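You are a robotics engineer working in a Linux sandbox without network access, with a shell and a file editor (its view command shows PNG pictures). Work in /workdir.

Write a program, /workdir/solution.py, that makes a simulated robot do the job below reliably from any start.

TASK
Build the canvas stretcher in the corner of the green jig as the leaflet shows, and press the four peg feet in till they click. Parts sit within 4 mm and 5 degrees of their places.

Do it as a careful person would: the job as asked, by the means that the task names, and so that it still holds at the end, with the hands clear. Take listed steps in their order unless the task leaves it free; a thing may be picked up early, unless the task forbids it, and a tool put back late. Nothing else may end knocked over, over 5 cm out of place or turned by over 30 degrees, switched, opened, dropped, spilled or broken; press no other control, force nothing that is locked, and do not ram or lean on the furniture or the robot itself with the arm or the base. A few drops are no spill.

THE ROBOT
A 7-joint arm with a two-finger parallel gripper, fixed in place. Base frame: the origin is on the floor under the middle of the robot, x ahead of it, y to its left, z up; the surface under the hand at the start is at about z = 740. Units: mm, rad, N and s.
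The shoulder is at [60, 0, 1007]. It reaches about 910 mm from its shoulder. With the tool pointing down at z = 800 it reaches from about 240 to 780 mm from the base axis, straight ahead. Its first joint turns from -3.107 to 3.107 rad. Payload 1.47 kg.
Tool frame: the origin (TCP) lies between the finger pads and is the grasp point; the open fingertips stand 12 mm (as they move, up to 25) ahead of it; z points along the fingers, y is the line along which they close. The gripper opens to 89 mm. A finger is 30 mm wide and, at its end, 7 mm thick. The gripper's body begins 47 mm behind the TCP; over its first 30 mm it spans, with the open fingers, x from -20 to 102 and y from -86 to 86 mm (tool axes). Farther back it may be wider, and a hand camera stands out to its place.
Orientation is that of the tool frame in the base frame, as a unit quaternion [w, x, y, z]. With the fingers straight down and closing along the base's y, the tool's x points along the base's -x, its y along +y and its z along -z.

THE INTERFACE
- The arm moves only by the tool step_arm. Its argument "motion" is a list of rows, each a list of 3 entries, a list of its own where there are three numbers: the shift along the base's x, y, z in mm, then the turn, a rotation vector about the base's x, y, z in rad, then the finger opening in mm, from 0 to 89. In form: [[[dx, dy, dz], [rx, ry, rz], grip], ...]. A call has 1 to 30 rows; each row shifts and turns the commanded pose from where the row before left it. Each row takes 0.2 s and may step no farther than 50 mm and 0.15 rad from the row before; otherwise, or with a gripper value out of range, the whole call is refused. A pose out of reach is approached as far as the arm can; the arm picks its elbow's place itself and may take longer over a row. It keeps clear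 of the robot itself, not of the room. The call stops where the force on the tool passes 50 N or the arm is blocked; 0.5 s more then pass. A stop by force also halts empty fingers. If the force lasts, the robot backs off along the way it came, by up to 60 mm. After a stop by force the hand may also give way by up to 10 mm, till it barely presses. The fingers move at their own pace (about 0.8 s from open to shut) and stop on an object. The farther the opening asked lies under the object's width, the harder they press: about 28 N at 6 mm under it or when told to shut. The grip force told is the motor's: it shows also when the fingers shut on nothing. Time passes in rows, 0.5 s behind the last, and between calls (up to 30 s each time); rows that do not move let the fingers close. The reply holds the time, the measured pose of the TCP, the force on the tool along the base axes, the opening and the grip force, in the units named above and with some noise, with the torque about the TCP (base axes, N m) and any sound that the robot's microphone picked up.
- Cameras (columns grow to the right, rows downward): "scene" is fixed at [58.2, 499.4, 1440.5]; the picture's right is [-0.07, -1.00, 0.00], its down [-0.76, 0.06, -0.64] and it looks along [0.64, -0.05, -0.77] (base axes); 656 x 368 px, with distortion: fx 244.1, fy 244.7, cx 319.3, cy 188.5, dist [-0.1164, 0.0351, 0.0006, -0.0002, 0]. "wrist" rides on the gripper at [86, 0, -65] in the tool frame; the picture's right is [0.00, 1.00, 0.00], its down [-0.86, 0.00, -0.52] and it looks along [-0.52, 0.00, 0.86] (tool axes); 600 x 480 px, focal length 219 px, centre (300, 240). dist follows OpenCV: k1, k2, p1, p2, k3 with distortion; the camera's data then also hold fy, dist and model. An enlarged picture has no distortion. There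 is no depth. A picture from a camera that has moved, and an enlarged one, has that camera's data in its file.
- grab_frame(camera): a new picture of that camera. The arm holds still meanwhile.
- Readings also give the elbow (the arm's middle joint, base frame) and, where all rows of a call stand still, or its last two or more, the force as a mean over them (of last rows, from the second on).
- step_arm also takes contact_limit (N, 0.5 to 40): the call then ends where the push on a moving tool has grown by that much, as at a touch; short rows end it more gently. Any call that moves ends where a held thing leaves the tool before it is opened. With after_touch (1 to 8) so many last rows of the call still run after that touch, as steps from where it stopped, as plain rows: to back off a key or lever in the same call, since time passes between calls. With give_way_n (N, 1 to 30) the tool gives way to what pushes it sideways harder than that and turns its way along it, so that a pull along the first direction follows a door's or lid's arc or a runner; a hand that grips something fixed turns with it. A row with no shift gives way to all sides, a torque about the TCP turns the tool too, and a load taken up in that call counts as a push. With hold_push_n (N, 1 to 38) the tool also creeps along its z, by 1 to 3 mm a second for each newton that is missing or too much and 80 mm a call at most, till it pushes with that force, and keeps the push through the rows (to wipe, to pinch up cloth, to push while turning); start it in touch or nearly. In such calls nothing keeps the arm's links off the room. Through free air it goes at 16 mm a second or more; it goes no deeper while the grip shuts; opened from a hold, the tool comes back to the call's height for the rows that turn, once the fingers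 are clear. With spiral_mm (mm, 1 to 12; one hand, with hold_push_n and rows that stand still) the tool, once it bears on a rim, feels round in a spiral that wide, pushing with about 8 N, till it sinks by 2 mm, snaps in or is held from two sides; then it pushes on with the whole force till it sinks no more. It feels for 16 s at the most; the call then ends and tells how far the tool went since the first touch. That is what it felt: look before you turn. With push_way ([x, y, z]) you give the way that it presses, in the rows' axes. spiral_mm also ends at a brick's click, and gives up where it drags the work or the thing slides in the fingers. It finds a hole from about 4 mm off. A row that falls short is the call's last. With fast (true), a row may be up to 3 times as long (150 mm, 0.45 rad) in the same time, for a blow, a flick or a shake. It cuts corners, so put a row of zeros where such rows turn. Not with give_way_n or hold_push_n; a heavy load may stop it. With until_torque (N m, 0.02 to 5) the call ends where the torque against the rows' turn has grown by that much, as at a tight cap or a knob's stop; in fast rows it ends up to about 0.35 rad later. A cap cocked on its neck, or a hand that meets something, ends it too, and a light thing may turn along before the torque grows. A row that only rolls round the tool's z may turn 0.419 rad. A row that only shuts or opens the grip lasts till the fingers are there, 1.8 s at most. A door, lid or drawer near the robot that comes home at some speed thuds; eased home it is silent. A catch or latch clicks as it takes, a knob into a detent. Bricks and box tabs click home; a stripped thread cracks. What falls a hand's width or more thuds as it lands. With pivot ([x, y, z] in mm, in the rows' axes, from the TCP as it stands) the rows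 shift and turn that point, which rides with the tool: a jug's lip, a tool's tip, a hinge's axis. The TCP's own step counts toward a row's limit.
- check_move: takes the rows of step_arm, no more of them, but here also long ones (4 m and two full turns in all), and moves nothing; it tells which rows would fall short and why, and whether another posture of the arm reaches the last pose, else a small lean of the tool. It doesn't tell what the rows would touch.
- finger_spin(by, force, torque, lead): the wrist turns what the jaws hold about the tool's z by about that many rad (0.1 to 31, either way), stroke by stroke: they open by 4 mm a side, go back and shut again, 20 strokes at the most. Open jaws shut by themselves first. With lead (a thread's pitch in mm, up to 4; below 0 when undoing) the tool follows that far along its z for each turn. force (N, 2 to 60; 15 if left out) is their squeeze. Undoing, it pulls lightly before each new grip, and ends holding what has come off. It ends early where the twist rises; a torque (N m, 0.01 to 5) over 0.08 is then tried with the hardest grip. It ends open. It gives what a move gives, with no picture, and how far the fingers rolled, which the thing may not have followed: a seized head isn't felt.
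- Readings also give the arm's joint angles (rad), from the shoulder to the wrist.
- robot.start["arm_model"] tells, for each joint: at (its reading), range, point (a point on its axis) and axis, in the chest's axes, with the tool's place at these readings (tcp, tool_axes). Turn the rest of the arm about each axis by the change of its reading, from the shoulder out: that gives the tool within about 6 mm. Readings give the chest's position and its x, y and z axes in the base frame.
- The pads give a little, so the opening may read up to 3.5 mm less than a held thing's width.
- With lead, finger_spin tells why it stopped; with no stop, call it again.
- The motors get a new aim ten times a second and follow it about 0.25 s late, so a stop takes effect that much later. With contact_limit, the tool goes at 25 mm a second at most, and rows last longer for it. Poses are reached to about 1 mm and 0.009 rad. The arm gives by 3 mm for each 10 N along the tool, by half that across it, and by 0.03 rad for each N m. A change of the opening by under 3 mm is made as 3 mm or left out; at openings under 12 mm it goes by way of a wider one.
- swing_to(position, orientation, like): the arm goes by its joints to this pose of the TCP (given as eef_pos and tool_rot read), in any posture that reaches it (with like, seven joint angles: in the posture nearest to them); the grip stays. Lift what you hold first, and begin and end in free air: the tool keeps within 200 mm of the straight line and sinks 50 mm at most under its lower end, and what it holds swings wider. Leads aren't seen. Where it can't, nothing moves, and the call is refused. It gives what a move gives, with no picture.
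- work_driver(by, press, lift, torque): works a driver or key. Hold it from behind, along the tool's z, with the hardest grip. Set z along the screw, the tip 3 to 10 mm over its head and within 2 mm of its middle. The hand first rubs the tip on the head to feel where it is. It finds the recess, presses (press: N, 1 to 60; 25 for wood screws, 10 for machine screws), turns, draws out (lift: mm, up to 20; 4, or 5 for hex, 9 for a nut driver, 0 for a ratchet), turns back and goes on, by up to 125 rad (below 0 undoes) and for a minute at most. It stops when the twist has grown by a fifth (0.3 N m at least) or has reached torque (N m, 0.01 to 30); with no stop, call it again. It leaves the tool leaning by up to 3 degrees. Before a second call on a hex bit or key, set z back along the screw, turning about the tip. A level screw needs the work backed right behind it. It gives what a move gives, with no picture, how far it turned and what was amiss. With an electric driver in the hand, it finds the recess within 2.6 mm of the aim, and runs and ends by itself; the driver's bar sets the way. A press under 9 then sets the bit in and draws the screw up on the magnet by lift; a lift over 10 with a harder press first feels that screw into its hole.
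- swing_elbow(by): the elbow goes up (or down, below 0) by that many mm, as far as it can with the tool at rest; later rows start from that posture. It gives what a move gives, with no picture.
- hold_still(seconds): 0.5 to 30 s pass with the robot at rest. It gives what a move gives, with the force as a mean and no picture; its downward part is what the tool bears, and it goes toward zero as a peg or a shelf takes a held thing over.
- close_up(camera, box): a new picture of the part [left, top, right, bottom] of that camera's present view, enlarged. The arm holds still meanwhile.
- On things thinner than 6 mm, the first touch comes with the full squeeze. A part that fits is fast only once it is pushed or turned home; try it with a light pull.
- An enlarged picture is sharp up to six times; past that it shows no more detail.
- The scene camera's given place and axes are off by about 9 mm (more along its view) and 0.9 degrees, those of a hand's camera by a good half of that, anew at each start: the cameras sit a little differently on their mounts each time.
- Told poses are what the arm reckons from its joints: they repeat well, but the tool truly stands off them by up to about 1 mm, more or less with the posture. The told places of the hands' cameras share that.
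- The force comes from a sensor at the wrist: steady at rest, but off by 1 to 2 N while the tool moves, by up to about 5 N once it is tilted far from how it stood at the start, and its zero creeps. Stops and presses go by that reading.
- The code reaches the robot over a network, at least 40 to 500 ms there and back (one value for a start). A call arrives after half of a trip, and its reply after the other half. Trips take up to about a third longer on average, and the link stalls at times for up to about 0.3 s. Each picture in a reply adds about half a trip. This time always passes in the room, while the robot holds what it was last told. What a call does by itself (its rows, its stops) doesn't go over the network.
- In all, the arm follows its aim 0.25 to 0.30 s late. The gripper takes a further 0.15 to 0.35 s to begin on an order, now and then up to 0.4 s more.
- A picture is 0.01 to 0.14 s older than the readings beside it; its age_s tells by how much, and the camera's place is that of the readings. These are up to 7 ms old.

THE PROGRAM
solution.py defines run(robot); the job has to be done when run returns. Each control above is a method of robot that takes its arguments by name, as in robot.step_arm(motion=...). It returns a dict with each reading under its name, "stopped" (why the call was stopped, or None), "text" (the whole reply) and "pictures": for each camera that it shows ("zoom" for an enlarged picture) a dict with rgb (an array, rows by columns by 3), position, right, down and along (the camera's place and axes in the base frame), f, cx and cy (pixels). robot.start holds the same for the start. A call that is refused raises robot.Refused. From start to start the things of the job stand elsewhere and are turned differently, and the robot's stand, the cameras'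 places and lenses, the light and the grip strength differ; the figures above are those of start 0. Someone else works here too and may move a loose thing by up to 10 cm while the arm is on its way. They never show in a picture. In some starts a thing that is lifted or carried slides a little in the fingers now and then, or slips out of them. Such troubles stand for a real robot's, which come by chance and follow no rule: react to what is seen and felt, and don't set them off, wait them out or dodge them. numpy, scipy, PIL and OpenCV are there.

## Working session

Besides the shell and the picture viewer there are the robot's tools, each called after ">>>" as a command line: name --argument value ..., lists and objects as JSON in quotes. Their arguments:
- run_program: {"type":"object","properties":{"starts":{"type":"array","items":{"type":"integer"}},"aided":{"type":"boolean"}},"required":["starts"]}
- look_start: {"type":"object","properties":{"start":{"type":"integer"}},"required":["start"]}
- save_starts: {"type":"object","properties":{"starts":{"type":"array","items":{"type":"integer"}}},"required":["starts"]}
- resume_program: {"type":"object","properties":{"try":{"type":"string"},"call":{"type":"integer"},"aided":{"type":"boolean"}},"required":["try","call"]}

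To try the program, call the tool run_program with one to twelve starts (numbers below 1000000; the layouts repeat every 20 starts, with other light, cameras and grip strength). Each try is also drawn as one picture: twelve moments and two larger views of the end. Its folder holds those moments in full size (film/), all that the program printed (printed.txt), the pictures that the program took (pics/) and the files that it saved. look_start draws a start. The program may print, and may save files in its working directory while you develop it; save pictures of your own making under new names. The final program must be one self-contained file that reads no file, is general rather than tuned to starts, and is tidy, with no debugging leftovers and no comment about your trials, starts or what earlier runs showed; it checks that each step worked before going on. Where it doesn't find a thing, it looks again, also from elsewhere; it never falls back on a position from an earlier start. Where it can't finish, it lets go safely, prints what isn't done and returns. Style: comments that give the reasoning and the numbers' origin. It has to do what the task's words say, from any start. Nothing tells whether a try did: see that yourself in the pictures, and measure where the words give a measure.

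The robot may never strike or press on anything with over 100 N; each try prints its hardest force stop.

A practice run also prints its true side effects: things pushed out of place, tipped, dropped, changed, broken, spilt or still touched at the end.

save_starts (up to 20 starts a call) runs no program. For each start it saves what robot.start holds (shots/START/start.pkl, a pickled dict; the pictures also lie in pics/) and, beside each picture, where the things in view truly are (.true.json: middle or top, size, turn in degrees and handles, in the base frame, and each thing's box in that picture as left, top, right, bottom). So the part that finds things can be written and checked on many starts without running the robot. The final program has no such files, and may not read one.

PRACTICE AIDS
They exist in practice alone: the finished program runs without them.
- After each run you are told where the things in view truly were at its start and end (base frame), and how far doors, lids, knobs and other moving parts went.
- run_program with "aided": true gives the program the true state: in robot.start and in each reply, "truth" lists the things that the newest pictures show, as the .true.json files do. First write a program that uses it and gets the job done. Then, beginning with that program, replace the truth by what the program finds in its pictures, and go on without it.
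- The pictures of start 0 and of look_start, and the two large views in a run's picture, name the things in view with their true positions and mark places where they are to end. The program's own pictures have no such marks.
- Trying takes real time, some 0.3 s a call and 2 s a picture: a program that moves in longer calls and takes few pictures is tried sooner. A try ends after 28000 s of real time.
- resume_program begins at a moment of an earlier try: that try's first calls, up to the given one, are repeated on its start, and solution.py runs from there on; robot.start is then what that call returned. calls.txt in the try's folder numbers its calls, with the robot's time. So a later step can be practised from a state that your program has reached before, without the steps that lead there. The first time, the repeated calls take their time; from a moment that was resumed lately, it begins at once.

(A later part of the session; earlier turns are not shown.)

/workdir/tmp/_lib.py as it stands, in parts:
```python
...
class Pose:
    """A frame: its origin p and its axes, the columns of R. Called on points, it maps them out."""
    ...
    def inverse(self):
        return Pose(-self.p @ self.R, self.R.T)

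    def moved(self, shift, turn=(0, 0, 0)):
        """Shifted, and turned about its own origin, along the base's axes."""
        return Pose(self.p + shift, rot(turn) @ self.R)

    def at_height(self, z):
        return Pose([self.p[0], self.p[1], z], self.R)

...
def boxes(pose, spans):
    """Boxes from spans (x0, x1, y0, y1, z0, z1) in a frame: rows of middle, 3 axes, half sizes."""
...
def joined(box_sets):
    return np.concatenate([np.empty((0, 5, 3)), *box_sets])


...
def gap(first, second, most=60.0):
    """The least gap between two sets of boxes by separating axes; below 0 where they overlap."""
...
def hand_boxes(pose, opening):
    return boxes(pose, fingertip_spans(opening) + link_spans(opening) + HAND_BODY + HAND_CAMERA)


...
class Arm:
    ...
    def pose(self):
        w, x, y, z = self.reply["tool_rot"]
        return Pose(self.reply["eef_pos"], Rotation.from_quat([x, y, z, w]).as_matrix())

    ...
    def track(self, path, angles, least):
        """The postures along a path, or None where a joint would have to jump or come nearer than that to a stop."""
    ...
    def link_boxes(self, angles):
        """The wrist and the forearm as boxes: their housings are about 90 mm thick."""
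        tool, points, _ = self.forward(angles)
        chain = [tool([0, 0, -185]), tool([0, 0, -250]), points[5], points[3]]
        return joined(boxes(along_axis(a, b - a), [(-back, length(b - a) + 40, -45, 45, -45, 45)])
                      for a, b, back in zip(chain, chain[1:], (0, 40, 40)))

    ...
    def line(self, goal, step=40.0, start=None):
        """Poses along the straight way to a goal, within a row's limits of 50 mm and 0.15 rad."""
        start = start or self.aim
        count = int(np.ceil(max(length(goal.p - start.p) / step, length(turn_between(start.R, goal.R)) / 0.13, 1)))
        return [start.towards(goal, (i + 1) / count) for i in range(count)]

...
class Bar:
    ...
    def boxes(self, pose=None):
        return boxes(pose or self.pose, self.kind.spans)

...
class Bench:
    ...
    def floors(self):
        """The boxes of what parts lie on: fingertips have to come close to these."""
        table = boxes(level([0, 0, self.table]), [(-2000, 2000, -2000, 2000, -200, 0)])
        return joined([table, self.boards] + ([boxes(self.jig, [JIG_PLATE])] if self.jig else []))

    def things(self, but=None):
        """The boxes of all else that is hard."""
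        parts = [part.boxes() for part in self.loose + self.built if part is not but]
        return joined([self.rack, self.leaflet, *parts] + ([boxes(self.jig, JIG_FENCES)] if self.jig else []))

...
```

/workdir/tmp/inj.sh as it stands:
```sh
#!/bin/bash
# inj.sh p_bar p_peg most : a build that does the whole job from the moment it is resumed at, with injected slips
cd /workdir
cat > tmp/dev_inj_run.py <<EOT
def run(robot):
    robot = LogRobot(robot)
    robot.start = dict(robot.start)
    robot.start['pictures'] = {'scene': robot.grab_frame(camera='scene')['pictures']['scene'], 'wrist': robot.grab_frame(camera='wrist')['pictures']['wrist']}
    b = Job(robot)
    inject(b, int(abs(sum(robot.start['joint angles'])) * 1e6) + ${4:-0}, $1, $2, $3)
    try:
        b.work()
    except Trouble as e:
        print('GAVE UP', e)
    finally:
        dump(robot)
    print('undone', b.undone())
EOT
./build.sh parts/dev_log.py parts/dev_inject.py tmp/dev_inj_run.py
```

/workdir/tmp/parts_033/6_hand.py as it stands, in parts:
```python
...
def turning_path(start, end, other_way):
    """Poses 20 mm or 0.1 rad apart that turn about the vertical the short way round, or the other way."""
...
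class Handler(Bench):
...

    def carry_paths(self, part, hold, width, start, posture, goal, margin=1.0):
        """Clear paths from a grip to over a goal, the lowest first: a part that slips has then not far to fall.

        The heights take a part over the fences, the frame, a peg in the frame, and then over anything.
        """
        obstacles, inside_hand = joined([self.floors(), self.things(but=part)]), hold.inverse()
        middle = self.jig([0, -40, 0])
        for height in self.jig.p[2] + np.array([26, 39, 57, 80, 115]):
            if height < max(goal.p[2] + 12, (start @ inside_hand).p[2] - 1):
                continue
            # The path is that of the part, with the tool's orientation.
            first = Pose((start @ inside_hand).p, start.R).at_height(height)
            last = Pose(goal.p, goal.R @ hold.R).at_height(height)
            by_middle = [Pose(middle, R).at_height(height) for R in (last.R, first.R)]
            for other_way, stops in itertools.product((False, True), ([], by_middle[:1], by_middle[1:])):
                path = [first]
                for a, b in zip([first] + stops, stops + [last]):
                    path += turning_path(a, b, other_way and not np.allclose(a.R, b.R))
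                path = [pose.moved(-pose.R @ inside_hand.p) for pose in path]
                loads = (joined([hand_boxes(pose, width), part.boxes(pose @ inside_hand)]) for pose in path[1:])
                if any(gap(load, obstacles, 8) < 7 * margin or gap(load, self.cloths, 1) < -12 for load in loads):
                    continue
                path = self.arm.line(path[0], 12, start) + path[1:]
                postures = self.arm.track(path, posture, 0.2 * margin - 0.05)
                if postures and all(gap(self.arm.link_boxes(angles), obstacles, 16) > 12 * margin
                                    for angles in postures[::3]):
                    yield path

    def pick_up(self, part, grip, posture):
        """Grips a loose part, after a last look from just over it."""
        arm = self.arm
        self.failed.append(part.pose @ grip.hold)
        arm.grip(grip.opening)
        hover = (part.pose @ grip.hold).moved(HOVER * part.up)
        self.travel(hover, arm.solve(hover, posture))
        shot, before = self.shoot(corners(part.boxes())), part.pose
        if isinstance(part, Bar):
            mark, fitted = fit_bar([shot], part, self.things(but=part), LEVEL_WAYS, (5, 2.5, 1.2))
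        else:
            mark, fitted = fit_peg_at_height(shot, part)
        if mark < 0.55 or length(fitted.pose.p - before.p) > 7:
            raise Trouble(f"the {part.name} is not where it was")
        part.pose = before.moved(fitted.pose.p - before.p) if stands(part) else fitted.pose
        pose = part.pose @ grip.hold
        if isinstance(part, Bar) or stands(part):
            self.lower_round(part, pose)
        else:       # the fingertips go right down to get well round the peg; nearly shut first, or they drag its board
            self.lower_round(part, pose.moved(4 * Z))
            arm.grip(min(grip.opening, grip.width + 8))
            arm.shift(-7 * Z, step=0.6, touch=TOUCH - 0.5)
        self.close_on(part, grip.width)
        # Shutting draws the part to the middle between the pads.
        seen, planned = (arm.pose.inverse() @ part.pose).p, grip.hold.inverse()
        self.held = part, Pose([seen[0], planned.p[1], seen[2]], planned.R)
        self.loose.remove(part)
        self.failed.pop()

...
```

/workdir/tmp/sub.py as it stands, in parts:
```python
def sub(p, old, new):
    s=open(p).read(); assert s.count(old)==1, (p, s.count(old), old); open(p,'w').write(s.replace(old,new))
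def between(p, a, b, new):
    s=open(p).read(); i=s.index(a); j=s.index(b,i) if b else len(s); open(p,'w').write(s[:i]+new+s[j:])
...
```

```bash
cd /workdir && for d in runs/02[4-9]* runs/03*; do python3 - $d <<'E'
import sys,re
d=sys.argv[1]
try: L=open(d+'/log.txt').read().split('\n')
except: sys.exit()
pk=None
for i,l in enumerate(L):
    if l.startswith('## pick_up'): pk=l
    if 'left the tool' in l and l.startswith('## TROUBLE'):
        s=next((x for x in L[i:] if x.startswith('## survey')),'')
        prev=L[i-1]
        print(d[5:],pk[11:50],'|',re.search(r'n\d+',prev).group(0) if re.search(r'n\d+',prev) else '',re.search(r'row \d+',l).group(0),re.search(r'-> \[[^\]]*\]',prev).group(0) if '->' in prev else prev[:40],'|',s[10:200])
E
done
```

```text
024_start24 long [-210.5, -30.6, -4.9]/86 w34/58 co | n20 row 10 -> [305.4, 429.4, 805.1] | peg f[267.8, -165.1, -11.5]/-41 peg f[419.1, -102.4, -10.1]/159 peg f[397.5, 16.2, -9.2]/165 peg f[320.5, 2.4, -0.4]/83 short[224.5, 4.4, -5.3]/90 cross[-277.6, -50.0, -6.0]/86 long [-170.5,
024_start24 short[289.8, -2.1, -4.9]/90 w34/58 cost | n4 row 1 -> [479.0, 270.3, 804.7] | peg f[266.5, -164.8, -10.9]/-41 peg f[418.5, -103.1, -10.9]/160 peg f[396.5, 16.0, -7.8]/165 peg f[320.7, 2.4, -3.6]/86 short[106.8, -24.1, 9.1]/90 cross[-276.2, -50.2, -4.5]/86 long [-338.8
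026_start28 peg f[311.0, 170.2, -10.7]/-103 w19/41  | n18 row 12 -> [706.8, 231.0, 806.1] | peg f[396.6, 157.4, -10.6]/-148 peg f[387.5, -13.1, -7.6]/14 peg f[279.1, 145.4, -10.9]/101 peg f[322.5, -171.6, -10.7]/58 
026_start30 peg f[319.4, -160.0, -10.2]/-79 w19/41  | n30 row 15 -> [526.4, 226.9, 838.1] | peg f[433.2, -8.5, -10.5]/-158 peg f[203.2, -15.2, -5.0]/-94 peg f[351.9, 150.7, -9.1]/157 peg f[388.9, 66.7, -7.5]/141 
027_start31 peg f[375.4, 125.9, -7.5]/89 w19/41 cos | n30 row 6 -> [438.6, -236.0, 891.9] | peg f[256.5, 12.9, -4.6]/-161 
027_start32 cross[-296.0, -22.8, -4.7]/96 w24/48 co | n19 row 9 -> [221.1, 469.2, 819.6] | peg f[374.6, 163.6, -9.7]/134 peg f[420.4, -15.8, -10.1]/25 peg f[306.8, -141.5, -10.8]/-159 peg f[389.8, 70.6, -6.8]/-139 cross[-261.6, -18.1, -4.1]/96 long [-411.7, -62.8, -6.0]/133 (14s)
027_start34 peg f[417.4, 143.3, -11.5]/134 w19/41 c | n19 row 1 -> [463.8, -275.5, 835.6] | peg f[247.6, 71.2, -3.1]/-94 
027_start36 peg f[289.5, -56.7, -4.1]/-179 w19/41 c | n30 row 17 -> [471.9, 228.6, 837.2] | peg f[389.6, 100.7, -7.0]/125 peg f[185.5, -27.9, -6.5]/-6 peg f[425.8, -74.8, -10.4]/132 
027_start36 peg f[425.8, -75.3, -11.2]/131 w19/41 c | n29 row 25 -> [237.8, 401.3, 826.2] | peg f[-2.4, -45.6, 28.2]/-150 peg f[433.9, 108.8, -10.1]/99 
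030_start37 short[224.6, 3.1, -5.4]/90 w34/58 cost  | n21 row 5 -> [458.2, -151.5, 819.4] | peg f[431.2, -117.8, -9.8]/8 peg f[391.8, 5.4, -7.9]/55 peg f[311.0, -153.4, -11.0]/40 peg f[306.5, 155.0, -13.0]/-164 short[219.7, 1.4, -7.1]/95 short[291.5, -4.1, -6.4]/90 cross[-331.5, -3
030_start37 cross[-331.8, -39.6, -4.5]/85 w24/48 co | n30 row 10 -> [422.1, 329.4, 819.1] | peg f[310.6, -154.3, -10.9]/40 peg f[391.1, 4.3, -8.1]/56 peg f[430.7, -119.0, -11.1]/9 peg f[306.3, 153.8, -13.3]/-166 long [-393.9, -14.4, -5.8]/85 cross[-289.1, -38.0, -6.5]/63 (11s)
030_start38 long [-353.4, 0.1, -5.3]/90 w34/58 cost | n23 row 12 -> [199.9, 526.1, 818.3] | peg f[297.7, -146.8, -13.1]/-172 peg f[265.1, 158.9, -5.5]/-111 peg f[408.6, 18.1, -10.7]/78 peg f[432.6, -49.1, -10.6]/-109 long [-264.9, -27.5, -4.7]/69 (9s)
030_start38 peg f[294.6, -145.3, -10.4]/-170 w19/33 | n30 row 17 -> [502.9, 197.1, 838.0] | peg f[266.8, -45.5, -5.0]/49 peg f[408.8, 17.2, -11.3]/78 peg f[432.8, -49.9, -11.1]/-108 
030_start38 peg f[408.4, 17.8, -10.9]/78 w19/27 cos | n3 row 3 -> [246.6, 447.7, 807.6] | peg f[432.3, -49.2, -11.4]/-108 
030_start40 long [-341.2, -11.4, -5.3]/94 w34/58 co | n22 row 11 -> [236.1, 479.7, 818.4] | peg f[263.8, 159.0, -13.0]/152 peg f[339.6, 162.2, -9.0]/-174 peg f[366.1, -160.6, -9.5]/-135 peg f[378.7, -44.0, -3.9]/-83 long [-254.3, -35.2, -4.6]/69 (9s)
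030_start40 peg f[366.1, -161.9, -9.7]/-135 w19/41  | n30 row 27 -> [485.7, 153.1, 832.8] | peg f[285.8, -168.8, -10.9]/2 
032_start46 peg f[288.8, 55.9, -4.8]/180 w19/41 cos | n30 row 7 -> [669.0, 193.0, 843.2] | peg f[430.7, -43.7, -11.2]/136 peg f[288.4, 58.7, -5.4]/-175 peg f[387.4, -142.6, -10.6]/45 
032_start46 peg f[387.7, -143.4, -10.7]/45 w19/33 c | n30 row 6 -> [587.6, -12.7, 832.8] | peg f[430.7, -44.6, -9.8]/137 peg f[441.8, -87.4, -10.1]/-133 
033_start50 long [-356.6, -7.3, -4.9]/92 w34/58 cos | n23 row 5 -> [208.6, 630.3, 818.1] | peg f[351.8, 151.0, -9.4]/156 peg f[433.2, -7.8, -11.0]/-158 peg f[319.4, -160.1, -10.2]/-78 peg f[388.3, 67.1, -6.5]/144 long [-352.0, -7.8, -4.8]/91 (11s)
033_start55 short[262.4, -6.5, -4.5]/81 w34/58 cost | n1 row 1 -> [478.6, 343.1, 808.4] | peg f[392.1, -154.1, -16.3]/59 peg f[305.6, -169.7, -11.6]/118 peg f[391.5, 49.3, -6.9]/-25 peg f[314.3, 168.3, -10.4]/162 short[104.5, -24.8, 8.9]/92 long [-354.3, -1.6, -5.2]/90 cross[-290
033_start55 peg f[393.7, -152.3, -10.7]/59 w19/41 c | n30 row 12 -> [562.5, 98.5, 838.8] | peg f[346.7, -173.3, -13.2]/72 
033_start59 long [-213.3, -36.6, -5.6]/84 w34/58 co | n20 row 5 -> [430.0, 152.5, 806.3] | peg f[429.3, -161.8, -9.9]/12 peg f[294.2, 161.7, -10.3]/102 peg f[313.4, -159.0, -10.0]/-67 peg f[333.2, 51.0, 0.6]/88 short[224.8, 3.7, -4.0]/90 long [-213.2, -36.5, -4.4]/84 cross[-279.2,
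033_start59 long [-213.3, -36.5, -5.7]/84 w34/58 co | n20 row 20 -> [536.7, -42.1, 806.8] | peg f[312.9, -157.6, -9.6]/-72 peg f[294.2, 162.1, -10.7]/103 peg f[429.2, -161.7, -11.1]/13 peg f[331.8, 51.8, -3.7]/89 short[224.4, 4.6, -4.9]/90 cross[-279.7, -53.9, -4.3]/84 short[290.4,
033_start59 short[221.1, -25.6, -5.1]/90 w34/58 cos | n30 row 13 -> [429.8, -159.3, 805.6] | peg f[293.3, 163.0, -11.1]/102 peg f[428.4, -160.6, -9.3]/9 peg f[312.2, -158.9, -11.1]/-67 peg f[330.2, 52.0, -0.7]/90 cross[-280.1, -53.6, -4.2]/84 long [-341.6, -26.8, -3.6]/84 short[140.
033_start59 short[140.9, -25.4, 8.7]/138 w34/58 cos | n26 row 23 -> [430.4, 30.6, 807.4] | peg f[294.3, 161.7, -11.5]/102 peg f[312.8, -158.4, -10.8]/-72 peg f[429.4, -162.1, -10.9]/14 peg f[329.8, 51.3, -4.1]/89 cross[-279.6, -54.0, -4.2]/84 short[290.5, -3.9, -4.9]/90 short[-37.
033_start59 short[-37.5, -25.3, 9.0]/52 w34/58 cost | n27 row 12 -> [430.3, 24.1, 804.7] | peg f[429.3, -162.4, -10.6]/13 peg f[294.4, 162.1, -12.0]/102 peg f[313.4, -159.1, -9.6]/-69 peg f[330.5, 50.9, -1.9]/90 short[-57.1, -24.4, 11.0]/13 cross[-279.5, -54.3, -3.8]/84 short[290.
037_start58 long [-353.4, -0.0, -5.1]/90 w34/58 cos | n23 row 10 -> [183.6, 558.0, 818.1] | peg f[271.5, 161.8, -11.7]/-108 peg f[297.2, -146.3, -12.4]/-172 peg f[408.6, 18.7, -10.2]/78 peg f[432.7, -48.5, -10.5]/-108 long [-297.6, -18.4, -4.6]/76 (11s)
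037_start58 peg f[408.2, 18.5, -10.3]/78 w19/27 cos | n30 row 17 -> [514.7, 255.3, 837.0] | peg f[253.4, -71.1, -3.8]/-83 peg f[432.0, -47.6, -11.2]/-108 
037_start58 peg f[432.7, -48.4, -10.1]/-108 w19/41  | n30 row 15 -> [572.5, 130.6, 837.8] |  
```

```bash
cd /workdir && cat parts/3_things.py parts/4_wood.py
```

```text
# ---------------------------------------------------------------------------------------------
# The things of the job. Sizes were measured in enlarged, rectified pictures.
# ---------------------------------------------------------------------------------------------

TABLE_GUESS = 740.0     # as specified; a touch on the jig tells the true height

# The jig's frame lies in the middle of its plate's top: x along the long fence, away from the
# corner, and y towards the long fence. "Left" is the short fence's side, "far" the long fence's.
PLATE, FENCE = 20.0, 8.0
JIG_PLATE = (-150, 150, -140, 140, -PLATE, 0)
JIG_FENCES = [(-150, 150, 122, 140, 0, FENCE), (-150, -132, 41, 122, 0, FENCE)]
BOARD, RACK = 6.0, 19.0     # tops of the blue boards and of the brown peg rack, over the table
RACK_WIDTH = 26.0
LEAFLET_WIDTH, LEAFLET_HEIGHT, LEAFLET_LEAN = 420.0, 297.0, 27 * DEG     # an A3 sheet on a stand

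JIG_COLOUR = np.array([85.0, 120.0, 103.0])     # the plate's red, green and blue under a plain light

# Colour weights that fall from inside to outside across each sort of edge.
WOOD_EDGE, GREEN_EDGE = np.array([0.9, 0.3, -0.2]), np.array([-1.0, 1.0, 0.0])
FENCE_ON_TABLE = np.array([0.2, -1.0, -0.2])


class Edges:
    """Points on the edges of a model, each with the way along its edge and the way out."""

    def __init__(self, *rows):
        self.rows = np.concatenate(rows)
        self.points, self.along, self.out, self.colour = self.rows[:, :12].reshape(-1, 4, 3).transpose(1, 0, 2)
        self.group = self.rows[:, 12].astype(int)

    def only(self, keep):
        return Edges(self.rows[keep])


def edge(start, end, out, colour, group, spacing=4.0):
    """Rows for Edges along a line. The last 2 mm are left out: corners are blurred round."""
    start, end = np.array(start, float), np.array(end, float)
    along = unit(end - start)
    places = np.linspace(2, length(end - start) - 2, max(int(length(end - start) / spacing), 4))
    return np.array([[*(start + place * along), *along, *out, *colour, group] for place in places])


def rim(middle, radius, group):
    """Rows for Edges round a hole in a face that looks along z."""
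    ways = [rot(angle * Z) @ X for angle in np.arange(0, 360, 20) * DEG]
    return np.array([[*(middle + radius * way), *np.cross(Z, way), *-way, *WOOD_EDGE, group] for way in ways])


def jig_edges(inset=0.6):
    """The jig's top edges that stand out against the table. They are rounded, so they look set in."""
    x, y, plate, fence = JIG_PLATE[1] - inset, JIG_PLATE[3] - inset, -inset, FENCE - inset
    return Edges(edge((-x, -y, plate), (x, -y, plate), -Y, GREEN_EDGE, 0, 6),
                 edge((x, -y, plate), (x, 115, plate), X, GREEN_EDGE, 1, 6),
                 edge((-x, -y, plate), (-x, 33, plate), -X, GREEN_EDGE, 2, 6),
                 edge((-x, y, fence), (x, y, fence), Y, FENCE_ON_TABLE, 3, 6),
                 edge((-x, 41, fence), (-x, y, fence), -X, FENCE_ON_TABLE, 4, 6))


JIG_EDGES = jig_edges()

THICK, HOLE_RADIUS = 18.0, 3.35


class BarKind:
    """A sort of bar. Its frame: x along it, y across it, z out of its broad face."""

    def __init__(self, name, overall, body, width, hole=None):
        self.name, self.width, self.hole = name, width, hole
        self.half, self.half_body = overall / 2, body / 2
        self.spans = [(-self.half_body, self.half_body, -width / 2, width / 2, -THICK / 2, THICK / 2)]
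        if body < overall:      # the tenons are a third as thick as the bar
            self.spans.append((-self.half, self.half, -width / 2, width / 2, -3, 3))
        self.hole_height = self.spans[-1][5]
        self.flat, self.on_edge = self._edges(Y, Z), self._edges(Z, Y)

    def _edges(self, across, up):
        """The outline of the face that is up. Groups: 0 and 1 the sides, 2 and 3 the ends, 4 and 5 the holes."""
        body, tenon = np.array(self.spans[0][1::2]), np.array(self.spans[-1][1::2])
        rows = []
        for group, side in enumerate((-1, 1)):
            rim_of_body = body * (side * across + up)
            rows.append(edge(rim_of_body - body * X, rim_of_body + body * X, side * across, WOOD_EDGE, group))
            # Tenons taper over their last 5 mm, by 2 mm on each face.
            end = side * tenon * X + (tenon - 2 * (len(self.spans) - 1)) * up
            half_end = np.maximum(tenon - 1, 3) * across
            rows.append(edge(end - half_end, end + half_end, side * X, WOOD_EDGE, 2 + group, 2.5))
            if self.half - self.half_body > 20:
                rim_of_tenon = tenon * (side * across + up)
                rows += [edge(rim_of_tenon + way * (self.half_body + 3) * X, rim_of_tenon + way * (self.half - 4) * X,
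                              side * across, WOOD_EDGE, group) for way in (-1, 1)]
            if self.hole and up is Z:
                rows.append(rim(np.array([side * self.hole, 0, self.hole_height]), HOLE_RADIUS, 4 + group))
        return Edges(*rows)


LONG = BarKind("long bar", overall=254, body=254, width=34, hole=110)
SHORT = BarKind("short bar", overall=203, body=135.5, width=34, hole=85)
BRACE = BarKind("cross brace", overall=157, body=135.5, width=24)


class Bar:
    """A bar where it was last seen. Its z points up, or its y where it stands on its edge."""

    def __init__(self, kind, pose, on_edge=False):
        self.kind, self.pose, self.on_edge = kind, pose, on_edge
        self.name = kind.name
        self.edges = kind.on_edge if on_edge else kind.flat

    @property
    def up(self):
        return self.pose.y if self.on_edge else self.pose.z

    def boxes(self, pose=None):
        return boxes(pose or self.pose, self.kind.spans)

    def at_rest(self, pose):
        """Where it comes to lie when it is let go on a floor at a pose."""
        return level([*pose.p[:2], corners(self.boxes(pose))[:, 2].min() + THICK / 2], bearing(pose.x))

    def take_pose(self, pose):
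        """Takes a measured pose. A fit's roll is good to 5 degrees, so a smaller one is taken as none."""
        flat = along_axis(pose.p, pose.x).R @ rot(self.on_edge * np.pi / 2 * X)
        self.pose = Pose(pose.p, flat) if length(turn_between(flat, pose.R)) < 7 * DEG else pose


# A peg's frame: x from its head to its pin, the origin midway along its body. Rows: x, radius.
PEG_PROFILE = np.array([(-13.5, 8.4), (-12.9, 9.0), (-9.6, 9.0), (-6.4, 6.95), (5.7, 6.95), (9.0, 9.5), (13.5, 9.5),
                        (13.5, 2.95), (23.0, 2.95), (24.5, 1.6)])
PEG_HEAD, PEG_SEAT, PEG_POINT, PEG_RADIUS = -13.5, 13.5, 24.5, 9.5
PEG_SPANS = [(PEG_HEAD, PEG_SEAT, *(-PEG_RADIUS, PEG_RADIUS) * 2), (PEG_SEAT, PEG_POINT, -3, 3, -3, 3)]


def peg_arc(x, radius, degrees, colour, group):
    """Rows for Edges on a circle round a peg; the angles count from its z."""
    ways = [rot(angle * DEG * X) @ Z for angle in degrees]
    return np.array([[*(x * X + radius * way), *np.cross(X, way), *way, *colour, group] for way in ways])


# Between the pads a peg is seen from behind its head, with its z towards the camera. The head's
# rim is red; the flange lies in the pads' shade, so it is known by being darker than what is behind.
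HELD_PEG_EDGES = Edges(peg_arc(-13.1, 8.95, range(75, 286, 6), (1.0, -1.4, 0.0), 0),
                       peg_arc(PEG_SEAT, PEG_RADIUS, range(-48, 49, 4), (0.0, -1.0, 0.0), 1))


class Peg:
    """A peg foot where it was last seen."""

    name, up = "peg foot", Z

    def __init__(self, pose):
        self.pose = pose

    @property
    def on_head(self):
        return self.pose.x[2] > 0.8

    @property
    def slope(self):
        """The turn that takes it from lying level to how it lies."""
        return rot(-np.arcsin(np.clip(self.pose.x[2], -1, 1)) * Y)

    def at_rest(self, pose):
        """Where it comes to lie when it is let go on a floor at a pose."""
        return level([*pose.p[:2], corners(self.boxes(pose))[:, 2].min() + PEG_RADIUS], bearing(pose.x))

    def boxes(self, pose=None):
        return boxes(pose or self.pose, PEG_SPANS)

    def take_pose(self, pose):
        self.pose = pose


PART_COUNTS = {LONG.name: 2, SHORT.name: 2, BRACE.name: 1, Peg.name: 4}


# ----- bars

def bar_guesses(shot, frame, span, kinds, on_edge=False):
    """Places where a bright strip has a bar's size, by trying every place and heading on a map."""
    cell = 2.0
    plan = Plan(shot, frame, span, cell)
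    tint = tints(plan.rgb, 0.7)
    bright = cv2.GaussianBlur(np.log(np.maximum(plan.rgb @ WOOD_EDGE, 0) + 25).astype(np.float32), (0, 0), 0.6)
    layers = np.dstack([bright, plan.seen, is_wood(tint) | ~plan.seen]).astype(np.float32)
    side = int(length(bright.shape))
    found = {kind: [] for kind in kinds}
    for angle in np.arange(0, 180, 2.5):
        turn = cv2.getRotationMatrix2D((bright.shape[1] / 2, bright.shape[0] / 2), angle, 1)
        turn[:, 2] += (side - np.array(bright.shape[::-1])) / 2
        turned, seen, wood = cv2.split(cv2.warpAffine(layers, turn, (side, side)))
        seen = cv2.erode(seen, np.ones((3, 3), np.uint8)) > 0.99
        rise = [(np.roll(turned, -1, axis) - np.roll(turned, 1, axis)) * seen for axis in (0, 1)]
        for kind in kinds:
            half, body = round(kind.half / cell), round(kind.half_body / cell)
            across = round((THICK if on_edge else kind.width) / 2 / cell)
            sides = [np.roll(edge_score(way * rise[0], (2 * body + 1, 1), (3, 1)), way * across, 0) for way in (-1, 1)]
            ends = [np.roll(edge_score(way * rise[1], (1, 2 * across - 3), (1, 5)), way * half, 1) for way in (-1, 1)]
            # The weaker of two opposite edges counts twice, since a lone edge may be anything's.
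            score = sum(sides) + np.minimum(*sides) + 0.6 * (sum(ends) + np.minimum(*ends))
            score *= cv2.blur(wood, (2 * body + 1, across)) ** 3
            rows, columns = np.nonzero((score > 0.12) & (score == cv2.dilate(score, np.ones((9, 15)))))
            cells = np.column_stack([columns, rows, np.ones(len(rows))]) @ cv2.invertAffineTransform(turn).T
            found[kind] += [(value, level(place, bearing(frame.x) + angle * DEG))
                            for value, place in zip(score[rows, columns], plan.place(cells))]
    return found


def edge_score(rise, extent, slack):
    """The mean rise of brightness along an edge, clipped so that no short, strong edge can stand in for it.

    The slack lets a bar lie a little higher, lower or rolled, which changes its size on the map.
    """
    return cv2.dilate(cv2.blur(rise.clip(-0.05, 0.15), extent), np.ones(slack))


def is_wood(tint):
    """Pale wood, be it a bar's or the table's, under any of the lights."""
    red, blue = tint[..., 0], tint[..., 1]
    return (red > -0.1) & (red < 0.5) & (blue < -0.05) & (blue > -0.8) & (tint[..., 2] > np.log(45))


def fit_bar(shots, bar, others, ways=ANY_WAY, reaches=(7, 4, 2, 1.2), jointed=False):
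    """A bar pulled onto the pictures, and a mark from 0 to 1 for how well both sides and both ends fit.

    The worst of the four makes half of the mark, so a fit that lacks one of them stays under 0.4.
    """
    # Where another bar lies flush against this one, there is no edge to be seen.
    edges = bar.edges.only(~inside(bar.pose(bar.edges.points + 2 * bar.edges.out) - 2 * bar.up, others))
    pose, shares = fit_edges(shots, edges, bar.pose, lambda pose: joined([bar.boxes(pose)[:1], others]), ways, reaches)
    # An end is borne out by its edge or by its hole. What is out of sight counts half, unless it is in a joint.
    unseen_end = 1.0 if jointed else 0.5
    marks = [shares.get(side, 0.5) for side in (0, 1)]
    marks += [max((shares[group] for group in end if group in shares), default=unseen_end) for end in ((2, 4), (3, 5))]
    return float(np.mean(marks) + min(marks)) / 2 * (len(shares) >= 3 - jointed), Bar(bar.kind, pose, bar.on_edge)


def fit_loose_bar(shots, bar, others):
    """As fit_bar, for a bar that may lie rolled over a board's edge: 6 mm under one side make 15 degrees."""
    best = fit_bar(shots, bar, others)
    middle = best[1].pose.p if best[0] > 0.3 else bar.pose.p
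    for roll in (-15, 15, 0) * (0.25 < best[0] < 0.85):
        rolled = Pose(middle, along_axis(middle, best[1].pose.x).R @ rot((roll + 90 * bar.on_edge) * DEG * X))
        trial = fit_bar(shots, Bar(bar.kind, rolled, bar.on_edge), others, reaches=(3, 2, 1.2))
        best = trial if trial[0] > best[0] else best
    return best


def fit_built_bar(shot, bar, others):
    """As fit_bar, for a bar that lies flat on the jig; one that has been shoved is sought a little farther."""
    best = fit_bar([shot], bar, others, LEVEL_WAYS, (4, 2, 1.2), jointed=True)
    for reach in (8, 16, 28):
        if best[0] < 0.8:
            wider = fit_bar([shot], bar, others, LEVEL_WAYS, (reach, reach / 2, 4, 2, 1.2), jointed=True)
            best = wider if wider[0] > best[0] + 0.1 else best
    return best


def fit_hole(shot, middle, others):
    """The share of a hole's rim that was found in a level face, and its middle, from where it is expected."""
    edges = Edges(rim(np.zeros(3), HOLE_RADIUS, 0))
    pose, shares = fit_edges([shot], edges, Pose(middle), lambda _: others, ANY_WAY[:2], (4, 2.5, 1.5, 0.8))
    return shares.get(0, 0.0), pose.p


def fit_held_bar(shot, bar):
    """As fit_bar, for a bar between the pads: it may have slid and tipped, but only in their plane."""
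    across = bar.pose.z if bar.on_edge else bar.pose.y
    best = (0.0, bar)
    for slid, tipped in sorted(itertools.product((0, 10, -10, 20, -20, 32, -32), (0, 7, -7)), key=length):
        if best[0] < 0.8:
            guess = Bar(bar.kind, bar.pose.moved(slid * bar.pose.x, tipped * DEG * across), bar.on_edge)
            mark, fitted = fit_bar([shot], guess, joined([]))
            shift, turn = fitted.pose.p - bar.pose.p, turn_between(bar.pose.R, fitted.pose.R)
            if mark > best[0] + 0.05 and abs(shift @ across) < 3 and length(np.cross(turn, across)) < 5 * DEG:
                pose = bar.pose.moved(shift - (shift @ across) * across, (turn @ across) * across)
                best = mark, Bar(bar.kind, pose, bar.on_edge)
    return best


def find_bars(shots, frame, span, kinds, others, on_edge=False):
    """The bars that lie on a frame's plane within a span, each with its mark."""
    found = []
    height = max(kind.width for kind in kinds) if on_edge else THICK
    guesses = [bar_guesses(shot, frame.moved(height * Z), span, kinds, on_edge) for shot in shots]
    for kind in kinds:
        tried = []
        for _, pose in sorted((guess for of_shot in guesses for guess in of_shot[kind]), key=lambda guess: -guess[0]):
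            pose = pose.moved(-height / 2 * Z, on_edge * np.pi / 2 * pose.x)
            new = all(length(pose.p - other) > 12 for other in tried)
            if new and len(tried) < 7 and not inside(pose.p[None], others)[0]:
                tried.append(pose.p)
                found.append(fit_loose_bar(shots, Bar(kind, pose, on_edge), others))
    return found


def mortise_evidence(shot, bar, others):
    """What a picture says of the side, along its y, on which a long bar has the mortise for the brace.

    Above 0 speaks for +y. The mortise is a slot 25 mm wide that is darker than the wood beside it,
    or much brighter where a lamp shines in; a plain side speaks a little for the other one.
    """
    side = np.sign((shot.eye - bar.pose.p) @ bar.pose.y)
    within, beside = (-8, -4, 0, 4, 8), (-26, -22, -18, 18, 22, 26)
    points = bar.pose([(side * x, side * LONG.width / 2, z) for x in within + beside for z in (0, 1.2, 2.3)])
    too_steep = unit(shot.eye - bar.pose.p) @ bar.pose.y * side < 0.25
    if too_steep or not shot.sees(points).all() or blocked(shot.eye, points, others).any():
        return 0.0
    red = shot.sample(shot.project(points)[None])[0, :, 0] + 1
    ratio = 2 * np.median(red[:15]) / (np.median(red[15:24]) + np.median(red[24:]))
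    return float(side * np.clip(max(0.97 - ratio, ratio - 1.25), -0.08, 0.2))
```

```bash
cd /workdir && sed -n 1,153p parts/1_geom.py | grep -v '^$' ; cat tmp/sub.py; cat tmp/plans.py; cat off.py | head -60
```

```text
"""Build the canvas stretcher in the corner of the green jig and press its four peg feet in.
The leaflet's order is kept: a long bar into the corner, the two short bars, the cross brace,
the second long bar, the pegs. Every part is found with the wrist camera by fitting a model of
it to the pictures, is looked at again just before it is gripped, and is measured once it has
been let go. Units are mm, rad and N.
"""
import itertools
from contextlib import suppress
from functools import partial
import cv2
import numpy as np
from scipy.ndimage import gaussian_filter1d, map_coordinates
from scipy.optimize import least_squares
from scipy.spatial.transform import Rotation
DEG = np.pi / 180
X, Y, Z = np.eye(3)
class Trouble(Exception):
    """A step did not work; the text says what was amiss."""
class NoWay(Trouble):
    """The arm found no way to where it was to go."""
# ---------------------------------------------------------------------------------------------
# Poses and boxes
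# ---------------------------------------------------------------------------------------------
def rot(turn):
    return cv2.Rodrigues(np.asarray(turn, float))[0]
def turn_between(start, end):
    """The rotation vector, in the base's axes, that takes one orientation to another."""
    return Rotation.from_matrix(end @ start.T).as_rotvec()
def length(vector):
    return float(np.linalg.norm(vector))
def unit(vectors):
    return vectors / np.maximum(np.linalg.norm(vectors, axis=-1, keepdims=True), 1e-9)
def wrap(angle):
    return (angle + np.pi) % (2 * np.pi) - np.pi
def bearing(vector):
    return float(np.arctan2(vector[1], vector[0]))
class Pose:
    """A frame: its origin p and its axes, the columns of R. Called on points, it maps them out."""
    def __init__(self, p, R=np.eye(3)):
        self.p, self.R = np.array(p, float), np.array(R, float)
        self.x, self.y, self.z = self.R.T
    def __call__(self, points):
        return np.asarray(points, float) @ self.R.T + self.p
    def __matmul__(self, other):
        return Pose(self(other.p), self.R @ other.R)
    def local(self, points):
        return (np.asarray(points, float) - self.p) @ self.R
    def inverse(self):
        return Pose(-self.p @ self.R, self.R.T)
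    def moved(self, shift, turn=(0, 0, 0)):
        """Shifted, and turned about its own origin, along the base's axes."""
        return Pose(self.p + shift, rot(turn) @ self.R)
    def at_height(self, z):
        return Pose([self.p[0], self.p[1], z], self.R)
    def towards(self, other, share):
        return self.moved(share * (other.p - self.p), share * turn_between(self.R, other.R))
def level(p, yaw=0.0):
    return Pose(p, rot(yaw * Z))
def along_axis(p, axis):
    """A frame whose x is the given axis and whose y is level."""
    x = unit(np.asarray(axis, float))
    y = unit(np.cross(Z, x)) if abs(x[2]) < 0.9999 else Y
    return Pose(p, np.column_stack([x, y, np.cross(x, y)]))
def boxes(pose, spans):
    """Boxes from spans (x0, x1, y0, y1, z0, z1) in a frame: rows of middle, 3 axes, half sizes."""
    spans = np.array(spans, float).reshape(-1, 3, 2)
    result = np.empty((len(spans), 5, 3))
    result[:, 0] = pose(spans.mean(2))
    result[:, 1:4] = pose.R.T
    result[:, 4] = np.abs(spans[:, :, 1] - spans[:, :, 0]) / 2
    return result
def joined(box_sets):
    return np.concatenate([np.empty((0, 5, 3)), *box_sets])
def corners(box_set):
    signs = np.array(list(itertools.product((-1, 1), repeat=3)))
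    return (box_set[:, None, 0] + (signs * box_set[:, None, 4]) @ box_set[:, 1:4]).reshape(-1, 3)
def gap(first, second, most=60.0):
    """The least gap between two sets of boxes by separating axes; below 0 where they overlap."""
    apart = first[:, None, 0] - second[None, :, 0]
    outside = np.abs(np.einsum("nmk,mak->nma", apart, second[:, 1:4])) - second[:, 4]
    i, j = np.nonzero(outside.max(2) - np.linalg.norm(first[:, 4], axis=1)[:, None] < most)
    if not len(i):
        return most
    a, b = first[i], second[j]
    across = np.cross(a[:, 1:4, None], b[:, None, 1:4]).reshape(-1, 9, 3)
    across[np.linalg.norm(across, axis=2) < 1e-4] = Z
    axes = np.concatenate([a[:, 1:4], b[:, 1:4], unit(across)], axis=1)
    free = np.abs(axes @ apart[i, j][:, :, None])
    for box in (a, b):
        free -= np.abs(axes @ box[:, 1:4].transpose(0, 2, 1)) @ box[:, 4, :, None]
    return min(most, float(free.max(1).min()))
def blocked(eye, points, box_set, grow=0.0):
    """Which points cannot be seen from the eye because a box is in the way."""
    hidden = np.zeros(len(points), bool)
    for box in box_set:
        start = box[1:4] @ (eye - box[0])
        way = (points - eye) @ box[1:4].T
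        way[np.abs(way) < 1e-9] = 1e-9
        one, other = (-box[4] - grow - start) / way, (box[4] + grow - start) / way
        enter, leave = np.minimum(one, other).max(1), np.maximum(one, other).min(1)
        hidden |= (enter < leave) & (enter < 1) & (leave > 0)
    return hidden
def inside(points, box_set):
    offsets = np.einsum("nmk,mak->nma", points[:, None] - box_set[None, :, 0], box_set[:, 1:4])
    return (np.abs(offsets) < box_set[:, 4]).all(2).any(1)
def sub(p, old, new):
    s=open(p).read(); assert s.count(old)==1, (p, s.count(old), old); open(p,'w').write(s.replace(old,new))
def between(p, a, b, new):
    s=open(p).read(); i=s.index(a); j=s.index(b,i) if b else len(s); open(p,'w').write(s[:i]+new+s[j:])
G,A,T,V,W,P,F,B,H,J=['/workdir/parts/'+n+'.py' for n in '1_geom 2_arm 3_things 4_vision 4_wood 4_x_pegs 4_y_fixtures 5_bench 6_hand 7_job'.split()]
"""Planning regression: for each checkpoint where a part gets fetched, plan for all loose parts of that name."""
from st import *
import time, re
S=S_
for run in sys.argv[1:]:
  for d in sorted(glob.glob('/workdir/runs/%s*'%run)):
    name=os.path.basename(d); log=open(d+'/log.txt').read()
    out=[]; t0=time.process_time()
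    for n,what in re.findall(r'## CHECKPOINT (\d+) *\n## (bring|plant)',log):
        b=offline(name,int(n))
        if what=='bring':
            m=next(m for m in b.members if not m.home)
            berth=b.place_of(m).moved(b.jig.R@m.berth); goals=[berth] if m.kind is S.LONG else [berth,berth@S.level([0,0,0],np.pi)]
            parts=[p for p in b.loose if p.name==m.kind.name]; gr=S.bar_grips; sink=0
        else:
            foot=next(f for f in b.feet if not f.home)
            goals=[S.Pose(foot.hole+(PEG_POINT+1)*Z,b.jig.R@rot(a*DEG*Z)@rot(np.pi/2*Y)) for a in range(0,360,30)]
            parts=[p for p in b.loose if p.name==S.Peg.name]; gr=lambda _:S.planting_grips(); sink=9.
        p=min(parts,key=lambda p:length(p.pose.p-b.jig.p))
        r=b.choose_grip(p,gr(p),goals,sink=sink)
        out.append('%s%s:%s'%(what[0],n,'-' if not r else '%.1f/%.1f%s'%(r[0].cost,b.arm.strain(r[1]),'e' if r[1][2] else '')))
    print(name[4:],'%.0fs'%(time.process_time()-t0),' '.join(out),flush=True)
import pickle, glob, json, sys, os
import numpy as np, cv2
src=''.join(open(f).read() for f in sorted(glob.glob('/workdir/parts/[1-9]_*.py')))
open('/workdir/tmp/_lib.py','w').write(src)
sys.path.insert(0,'/workdir/tmp')
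from _lib import *
def load_run(d, final_mount=True):
    raw=pickle.load(open(d+'/shots.pkl','rb')); out=[]
    for r in raw:
        pic=dict(r['pic']); pic['rgb']=cv2.imdecode(np.frombuffer(r['png'],np.uint8),1)
        s=Shot(pic, (raw[-1]['mount'] if final_mount else r['mount'])*([1,1,1,100,100,100] if int(d.split('/')[-1][:3])<=10 else 1), r['hand']); s.n=r['n']; s.tool=Pose(*r['tool']); s.width=r['width']; s.jig=None if r['jig'] is None else Pose(*r['jig']); out.append(s)
    return out
def survey(i):
    return load_run(glob.glob('/workdir/runs/0[01][09]_start%d'%i)[0])
def truth(i):
    T=[]
    for f in glob.glob('/workdir/shots/%d/pics/*.true.json'%(i%20)):
        for t in json.load(open(f))['things']:
            if not any(t['name']==u['name'] and t['centre']==u['centre'] for u in T): T.append(t)
    return T
def u8(a): return np.clip(a,0,255).astype(np.uint8)
def save(name, rgb): cv2.imwrite('/workdir/tmp/'+name, u8(rgb)[...,::-1])
def grid(ims, cols, name='a.png', sc=1.0):
    ims=[cv2.resize(u8(i),None,fx=sc,fy=sc,interpolation=cv2.INTER_AREA) if sc!=1 else u8(i) for i in ims]
    h=max(i.shape[0] for i in ims)+2;w=max(i.shape[1] for i in ims)+2
    M=np.zeros(((len(ims)+cols-1)//cols*h,cols*w,3),np.uint8)
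    for k,i in enumerate(ims): M[k//cols*h:k//cols*h+i.shape[0],k%cols*w:k%cols*w+i.shape[1]]=i if i.ndim==3 else i[...,None]
    save(name,M)
def draw_pts(im, px, col=(255,0,255), r=1):
    for p in px:
        if np.abs(p).max()<5000: cv2.circle(im,(int(round(p[0]*8)),int(round(p[1]*8))),int(r*8),col,-1,cv2.LINE_AA,3)
def draw_boxes(im, shot, bx, col=(255,0,255)):
    for b in bx:
        px=shot.project(corners(b[None]))
        for i in range(8):
            for k in (1,2,4):
                if not i&k: cv2.line(im,tuple(int(v*8) for v in px[i].clip(-3000,3000)),tuple(int(v*8) for v in px[i|k].clip(-3000,3000)),col,1,cv2.LINE_AA,3)
def label(im,t): cv2.putText(im,str(t),(4,14),0,.5,(255,0,255),1); return im
def parts_of(i):
    S=survey(i); k=[j for j,s in enumerate(S) if s.jig is not None][0]
    g=colour_gains(S[k-1:k+4],S[-1].jig)
    for s in S: s.rgb=(s.rgb*g).astype(np.float32)
    return S[k-1:k+4], S[k+4:k+8], S[k+8:], S[-1].jig
def show_fit(s, bar, others=None, k=3, reach=1.2, maxw=620, maxh=480):
    others=joined([]) if others is None else others
    m=Matches(s,bar.edges,bar.pose,reach,joined([bar.boxes()[:1],others]))
    px=s.project(corners(bar.boxes())); lo=np.floor(px.min(0)-8).clip(0,[590,470]).astype(int); hi=np.ceil(px.max(0)+8).clip(10,[600,480]).astype(int)
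    k=min(maxw/(hi-lo)[0],maxh/(hi-lo)[1])
    im=cv2.resize(u8(s.rgb)[lo[1]:hi[1],lo[0]:hi[0]],None,fx=k,fy=k,interpolation=cv2.INTER_CUBIC)
    good=(np.abs(m.misses(bar.pose))<0.8+0.9/m.scale)&(m.contrast>0.045)
    f=lambda p:(p-lo+.5)*k-.5
    draw_pts(im,f(s.project(bar.pose(m.edges.points))),(0,0,255),1); draw_pts(im,f(m.pixels[good]),(0,255,0),1); draw_pts(im,f(m.pixels[~good]),(255,0,0),1)
    return im
def run_of(d):
    dd=glob.glob('/workdir/runs/%s*'%d)[0]; S=load_run(dd)
    if S[0].jig is None:
        g=colour_gains(S[2:6],S[12].jig)
    else: g=np.ones(3)
    for s in S: s.rgb=(s.rgb*g).astype(np.float32)
    return {s.n:s for s in S}
```

```bash
cd /workdir && rm -rf tmp/parts_037 && cp -r parts tmp/parts_037 && cat > tmp/e1.py <<'E'
import sys; sys.path.insert(0,'/workdir/tmp')
from sub import *
sub(G,"from scipy.ndimage import gaussian_filter1d, map_coordinates","from scipy.ndimage import gaussian_filter1d, map_coordinates, minimum_filter1d, uniform_filter1d")
between(H,"    def carry_paths(","    def pick_up(",'''    def carry_paths(self, part, hold, width, start, posture, goal, margin=1.0):
        """Clear paths from a grip to over a goal, the lowest first: a part that slips has then not far to fall.

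        The heights take a part over the fences, the frame, a peg in the frame, and then over anything.
        """
        obstacles, inside_hand = joined([self.floors(), self.things(but=part)]), hold.inverse()

        def load_at(pose):
            return joined([hand_boxes(pose, width), part.boxes(pose @ inside_hand)])

        # The routes are those of the part, with the tool's orientation: straight, or by way of the jig.
        first, last = Pose((start @ inside_hand).p, start.R), Pose(goal.p, goal.R @ hold.R)
        routes = [[first, last]] + [[first, Pose(self.jig([0, -40, 0]), R), last] for R in (last.R, first.R)]
        # A peg that slips may roll far. So it heads away from the table's edge, and is stood up only over the frame.
        if goal.x[2] < -0.8:
            routes.insert(0, [first, Pose(self.jig([0, 40, 0]), first.R), last])
        for height in self.jig.p[2] + np.array([26, 39, 57, 80, 115]):
            if height < max(goal.p[2] + 12, first.p[2] - 1):
                continue
            for other_way, route in itertools.product((False, True), routes):
                high = [first]
                for a, b in zip(route, route[1:]):
                    high += turning_path(a, b, other_way and not np.allclose(a.R, b.R))
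                high = [pose.at_height(height).moved(-pose.R @ inside_hand.p) for pose in high]
                if any(gap(load, obstacles, 8) < 7 * margin or gap(load, self.cloths, 1) < -12
                       for load in map(load_at, high[1:])):
                    continue
                for path in [self._sagging(high, inside_hand, load_at), high] if isinstance(part, Peg) else [high]:
                    path = self.arm.line(path[0], 12, start) + path[1:]
                    postures = self.arm.track(path, posture, 0.2 * margin - 0.05)
                    if postures and all(gap(self.arm.link_boxes(angles), obstacles, 16) > 12 * margin
                                        for angles in postures[::3]):
                        yield path

''')
E
grep -n "def pick_up" parts/6_hand.py; cat tmp/st.py
```

```text
163:    def pick_up(self, part, grip, posture):
from off import *
import solution as S_, io
def state(run, n):
    class R: pass
    with open(glob.glob('/workdir/runs/%s*/state_%d.pkl'%(run,n))[0],'rb') as f:
        return S_._U(f).load()
def offline(run, n, angles=None):
    """A Job from a checkpoint, with a dummy robot (planning only)."""
    st = state(run, n)
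    class R: Refused = Exception
    r = R(); aim = st.pop('_aim'); q = Rotation.from_matrix(aim.R).as_quat()
    r.start = {**st.pop('_model'), 'eef_pos': aim.p, 'tool_rot': [q[3], *q[:3]], 'width': st.pop('_opening'), 'joint angles': angles if angles is not None else [0]*7}
    b = S_.Job(r); b.__dict__.update(st); return b
```

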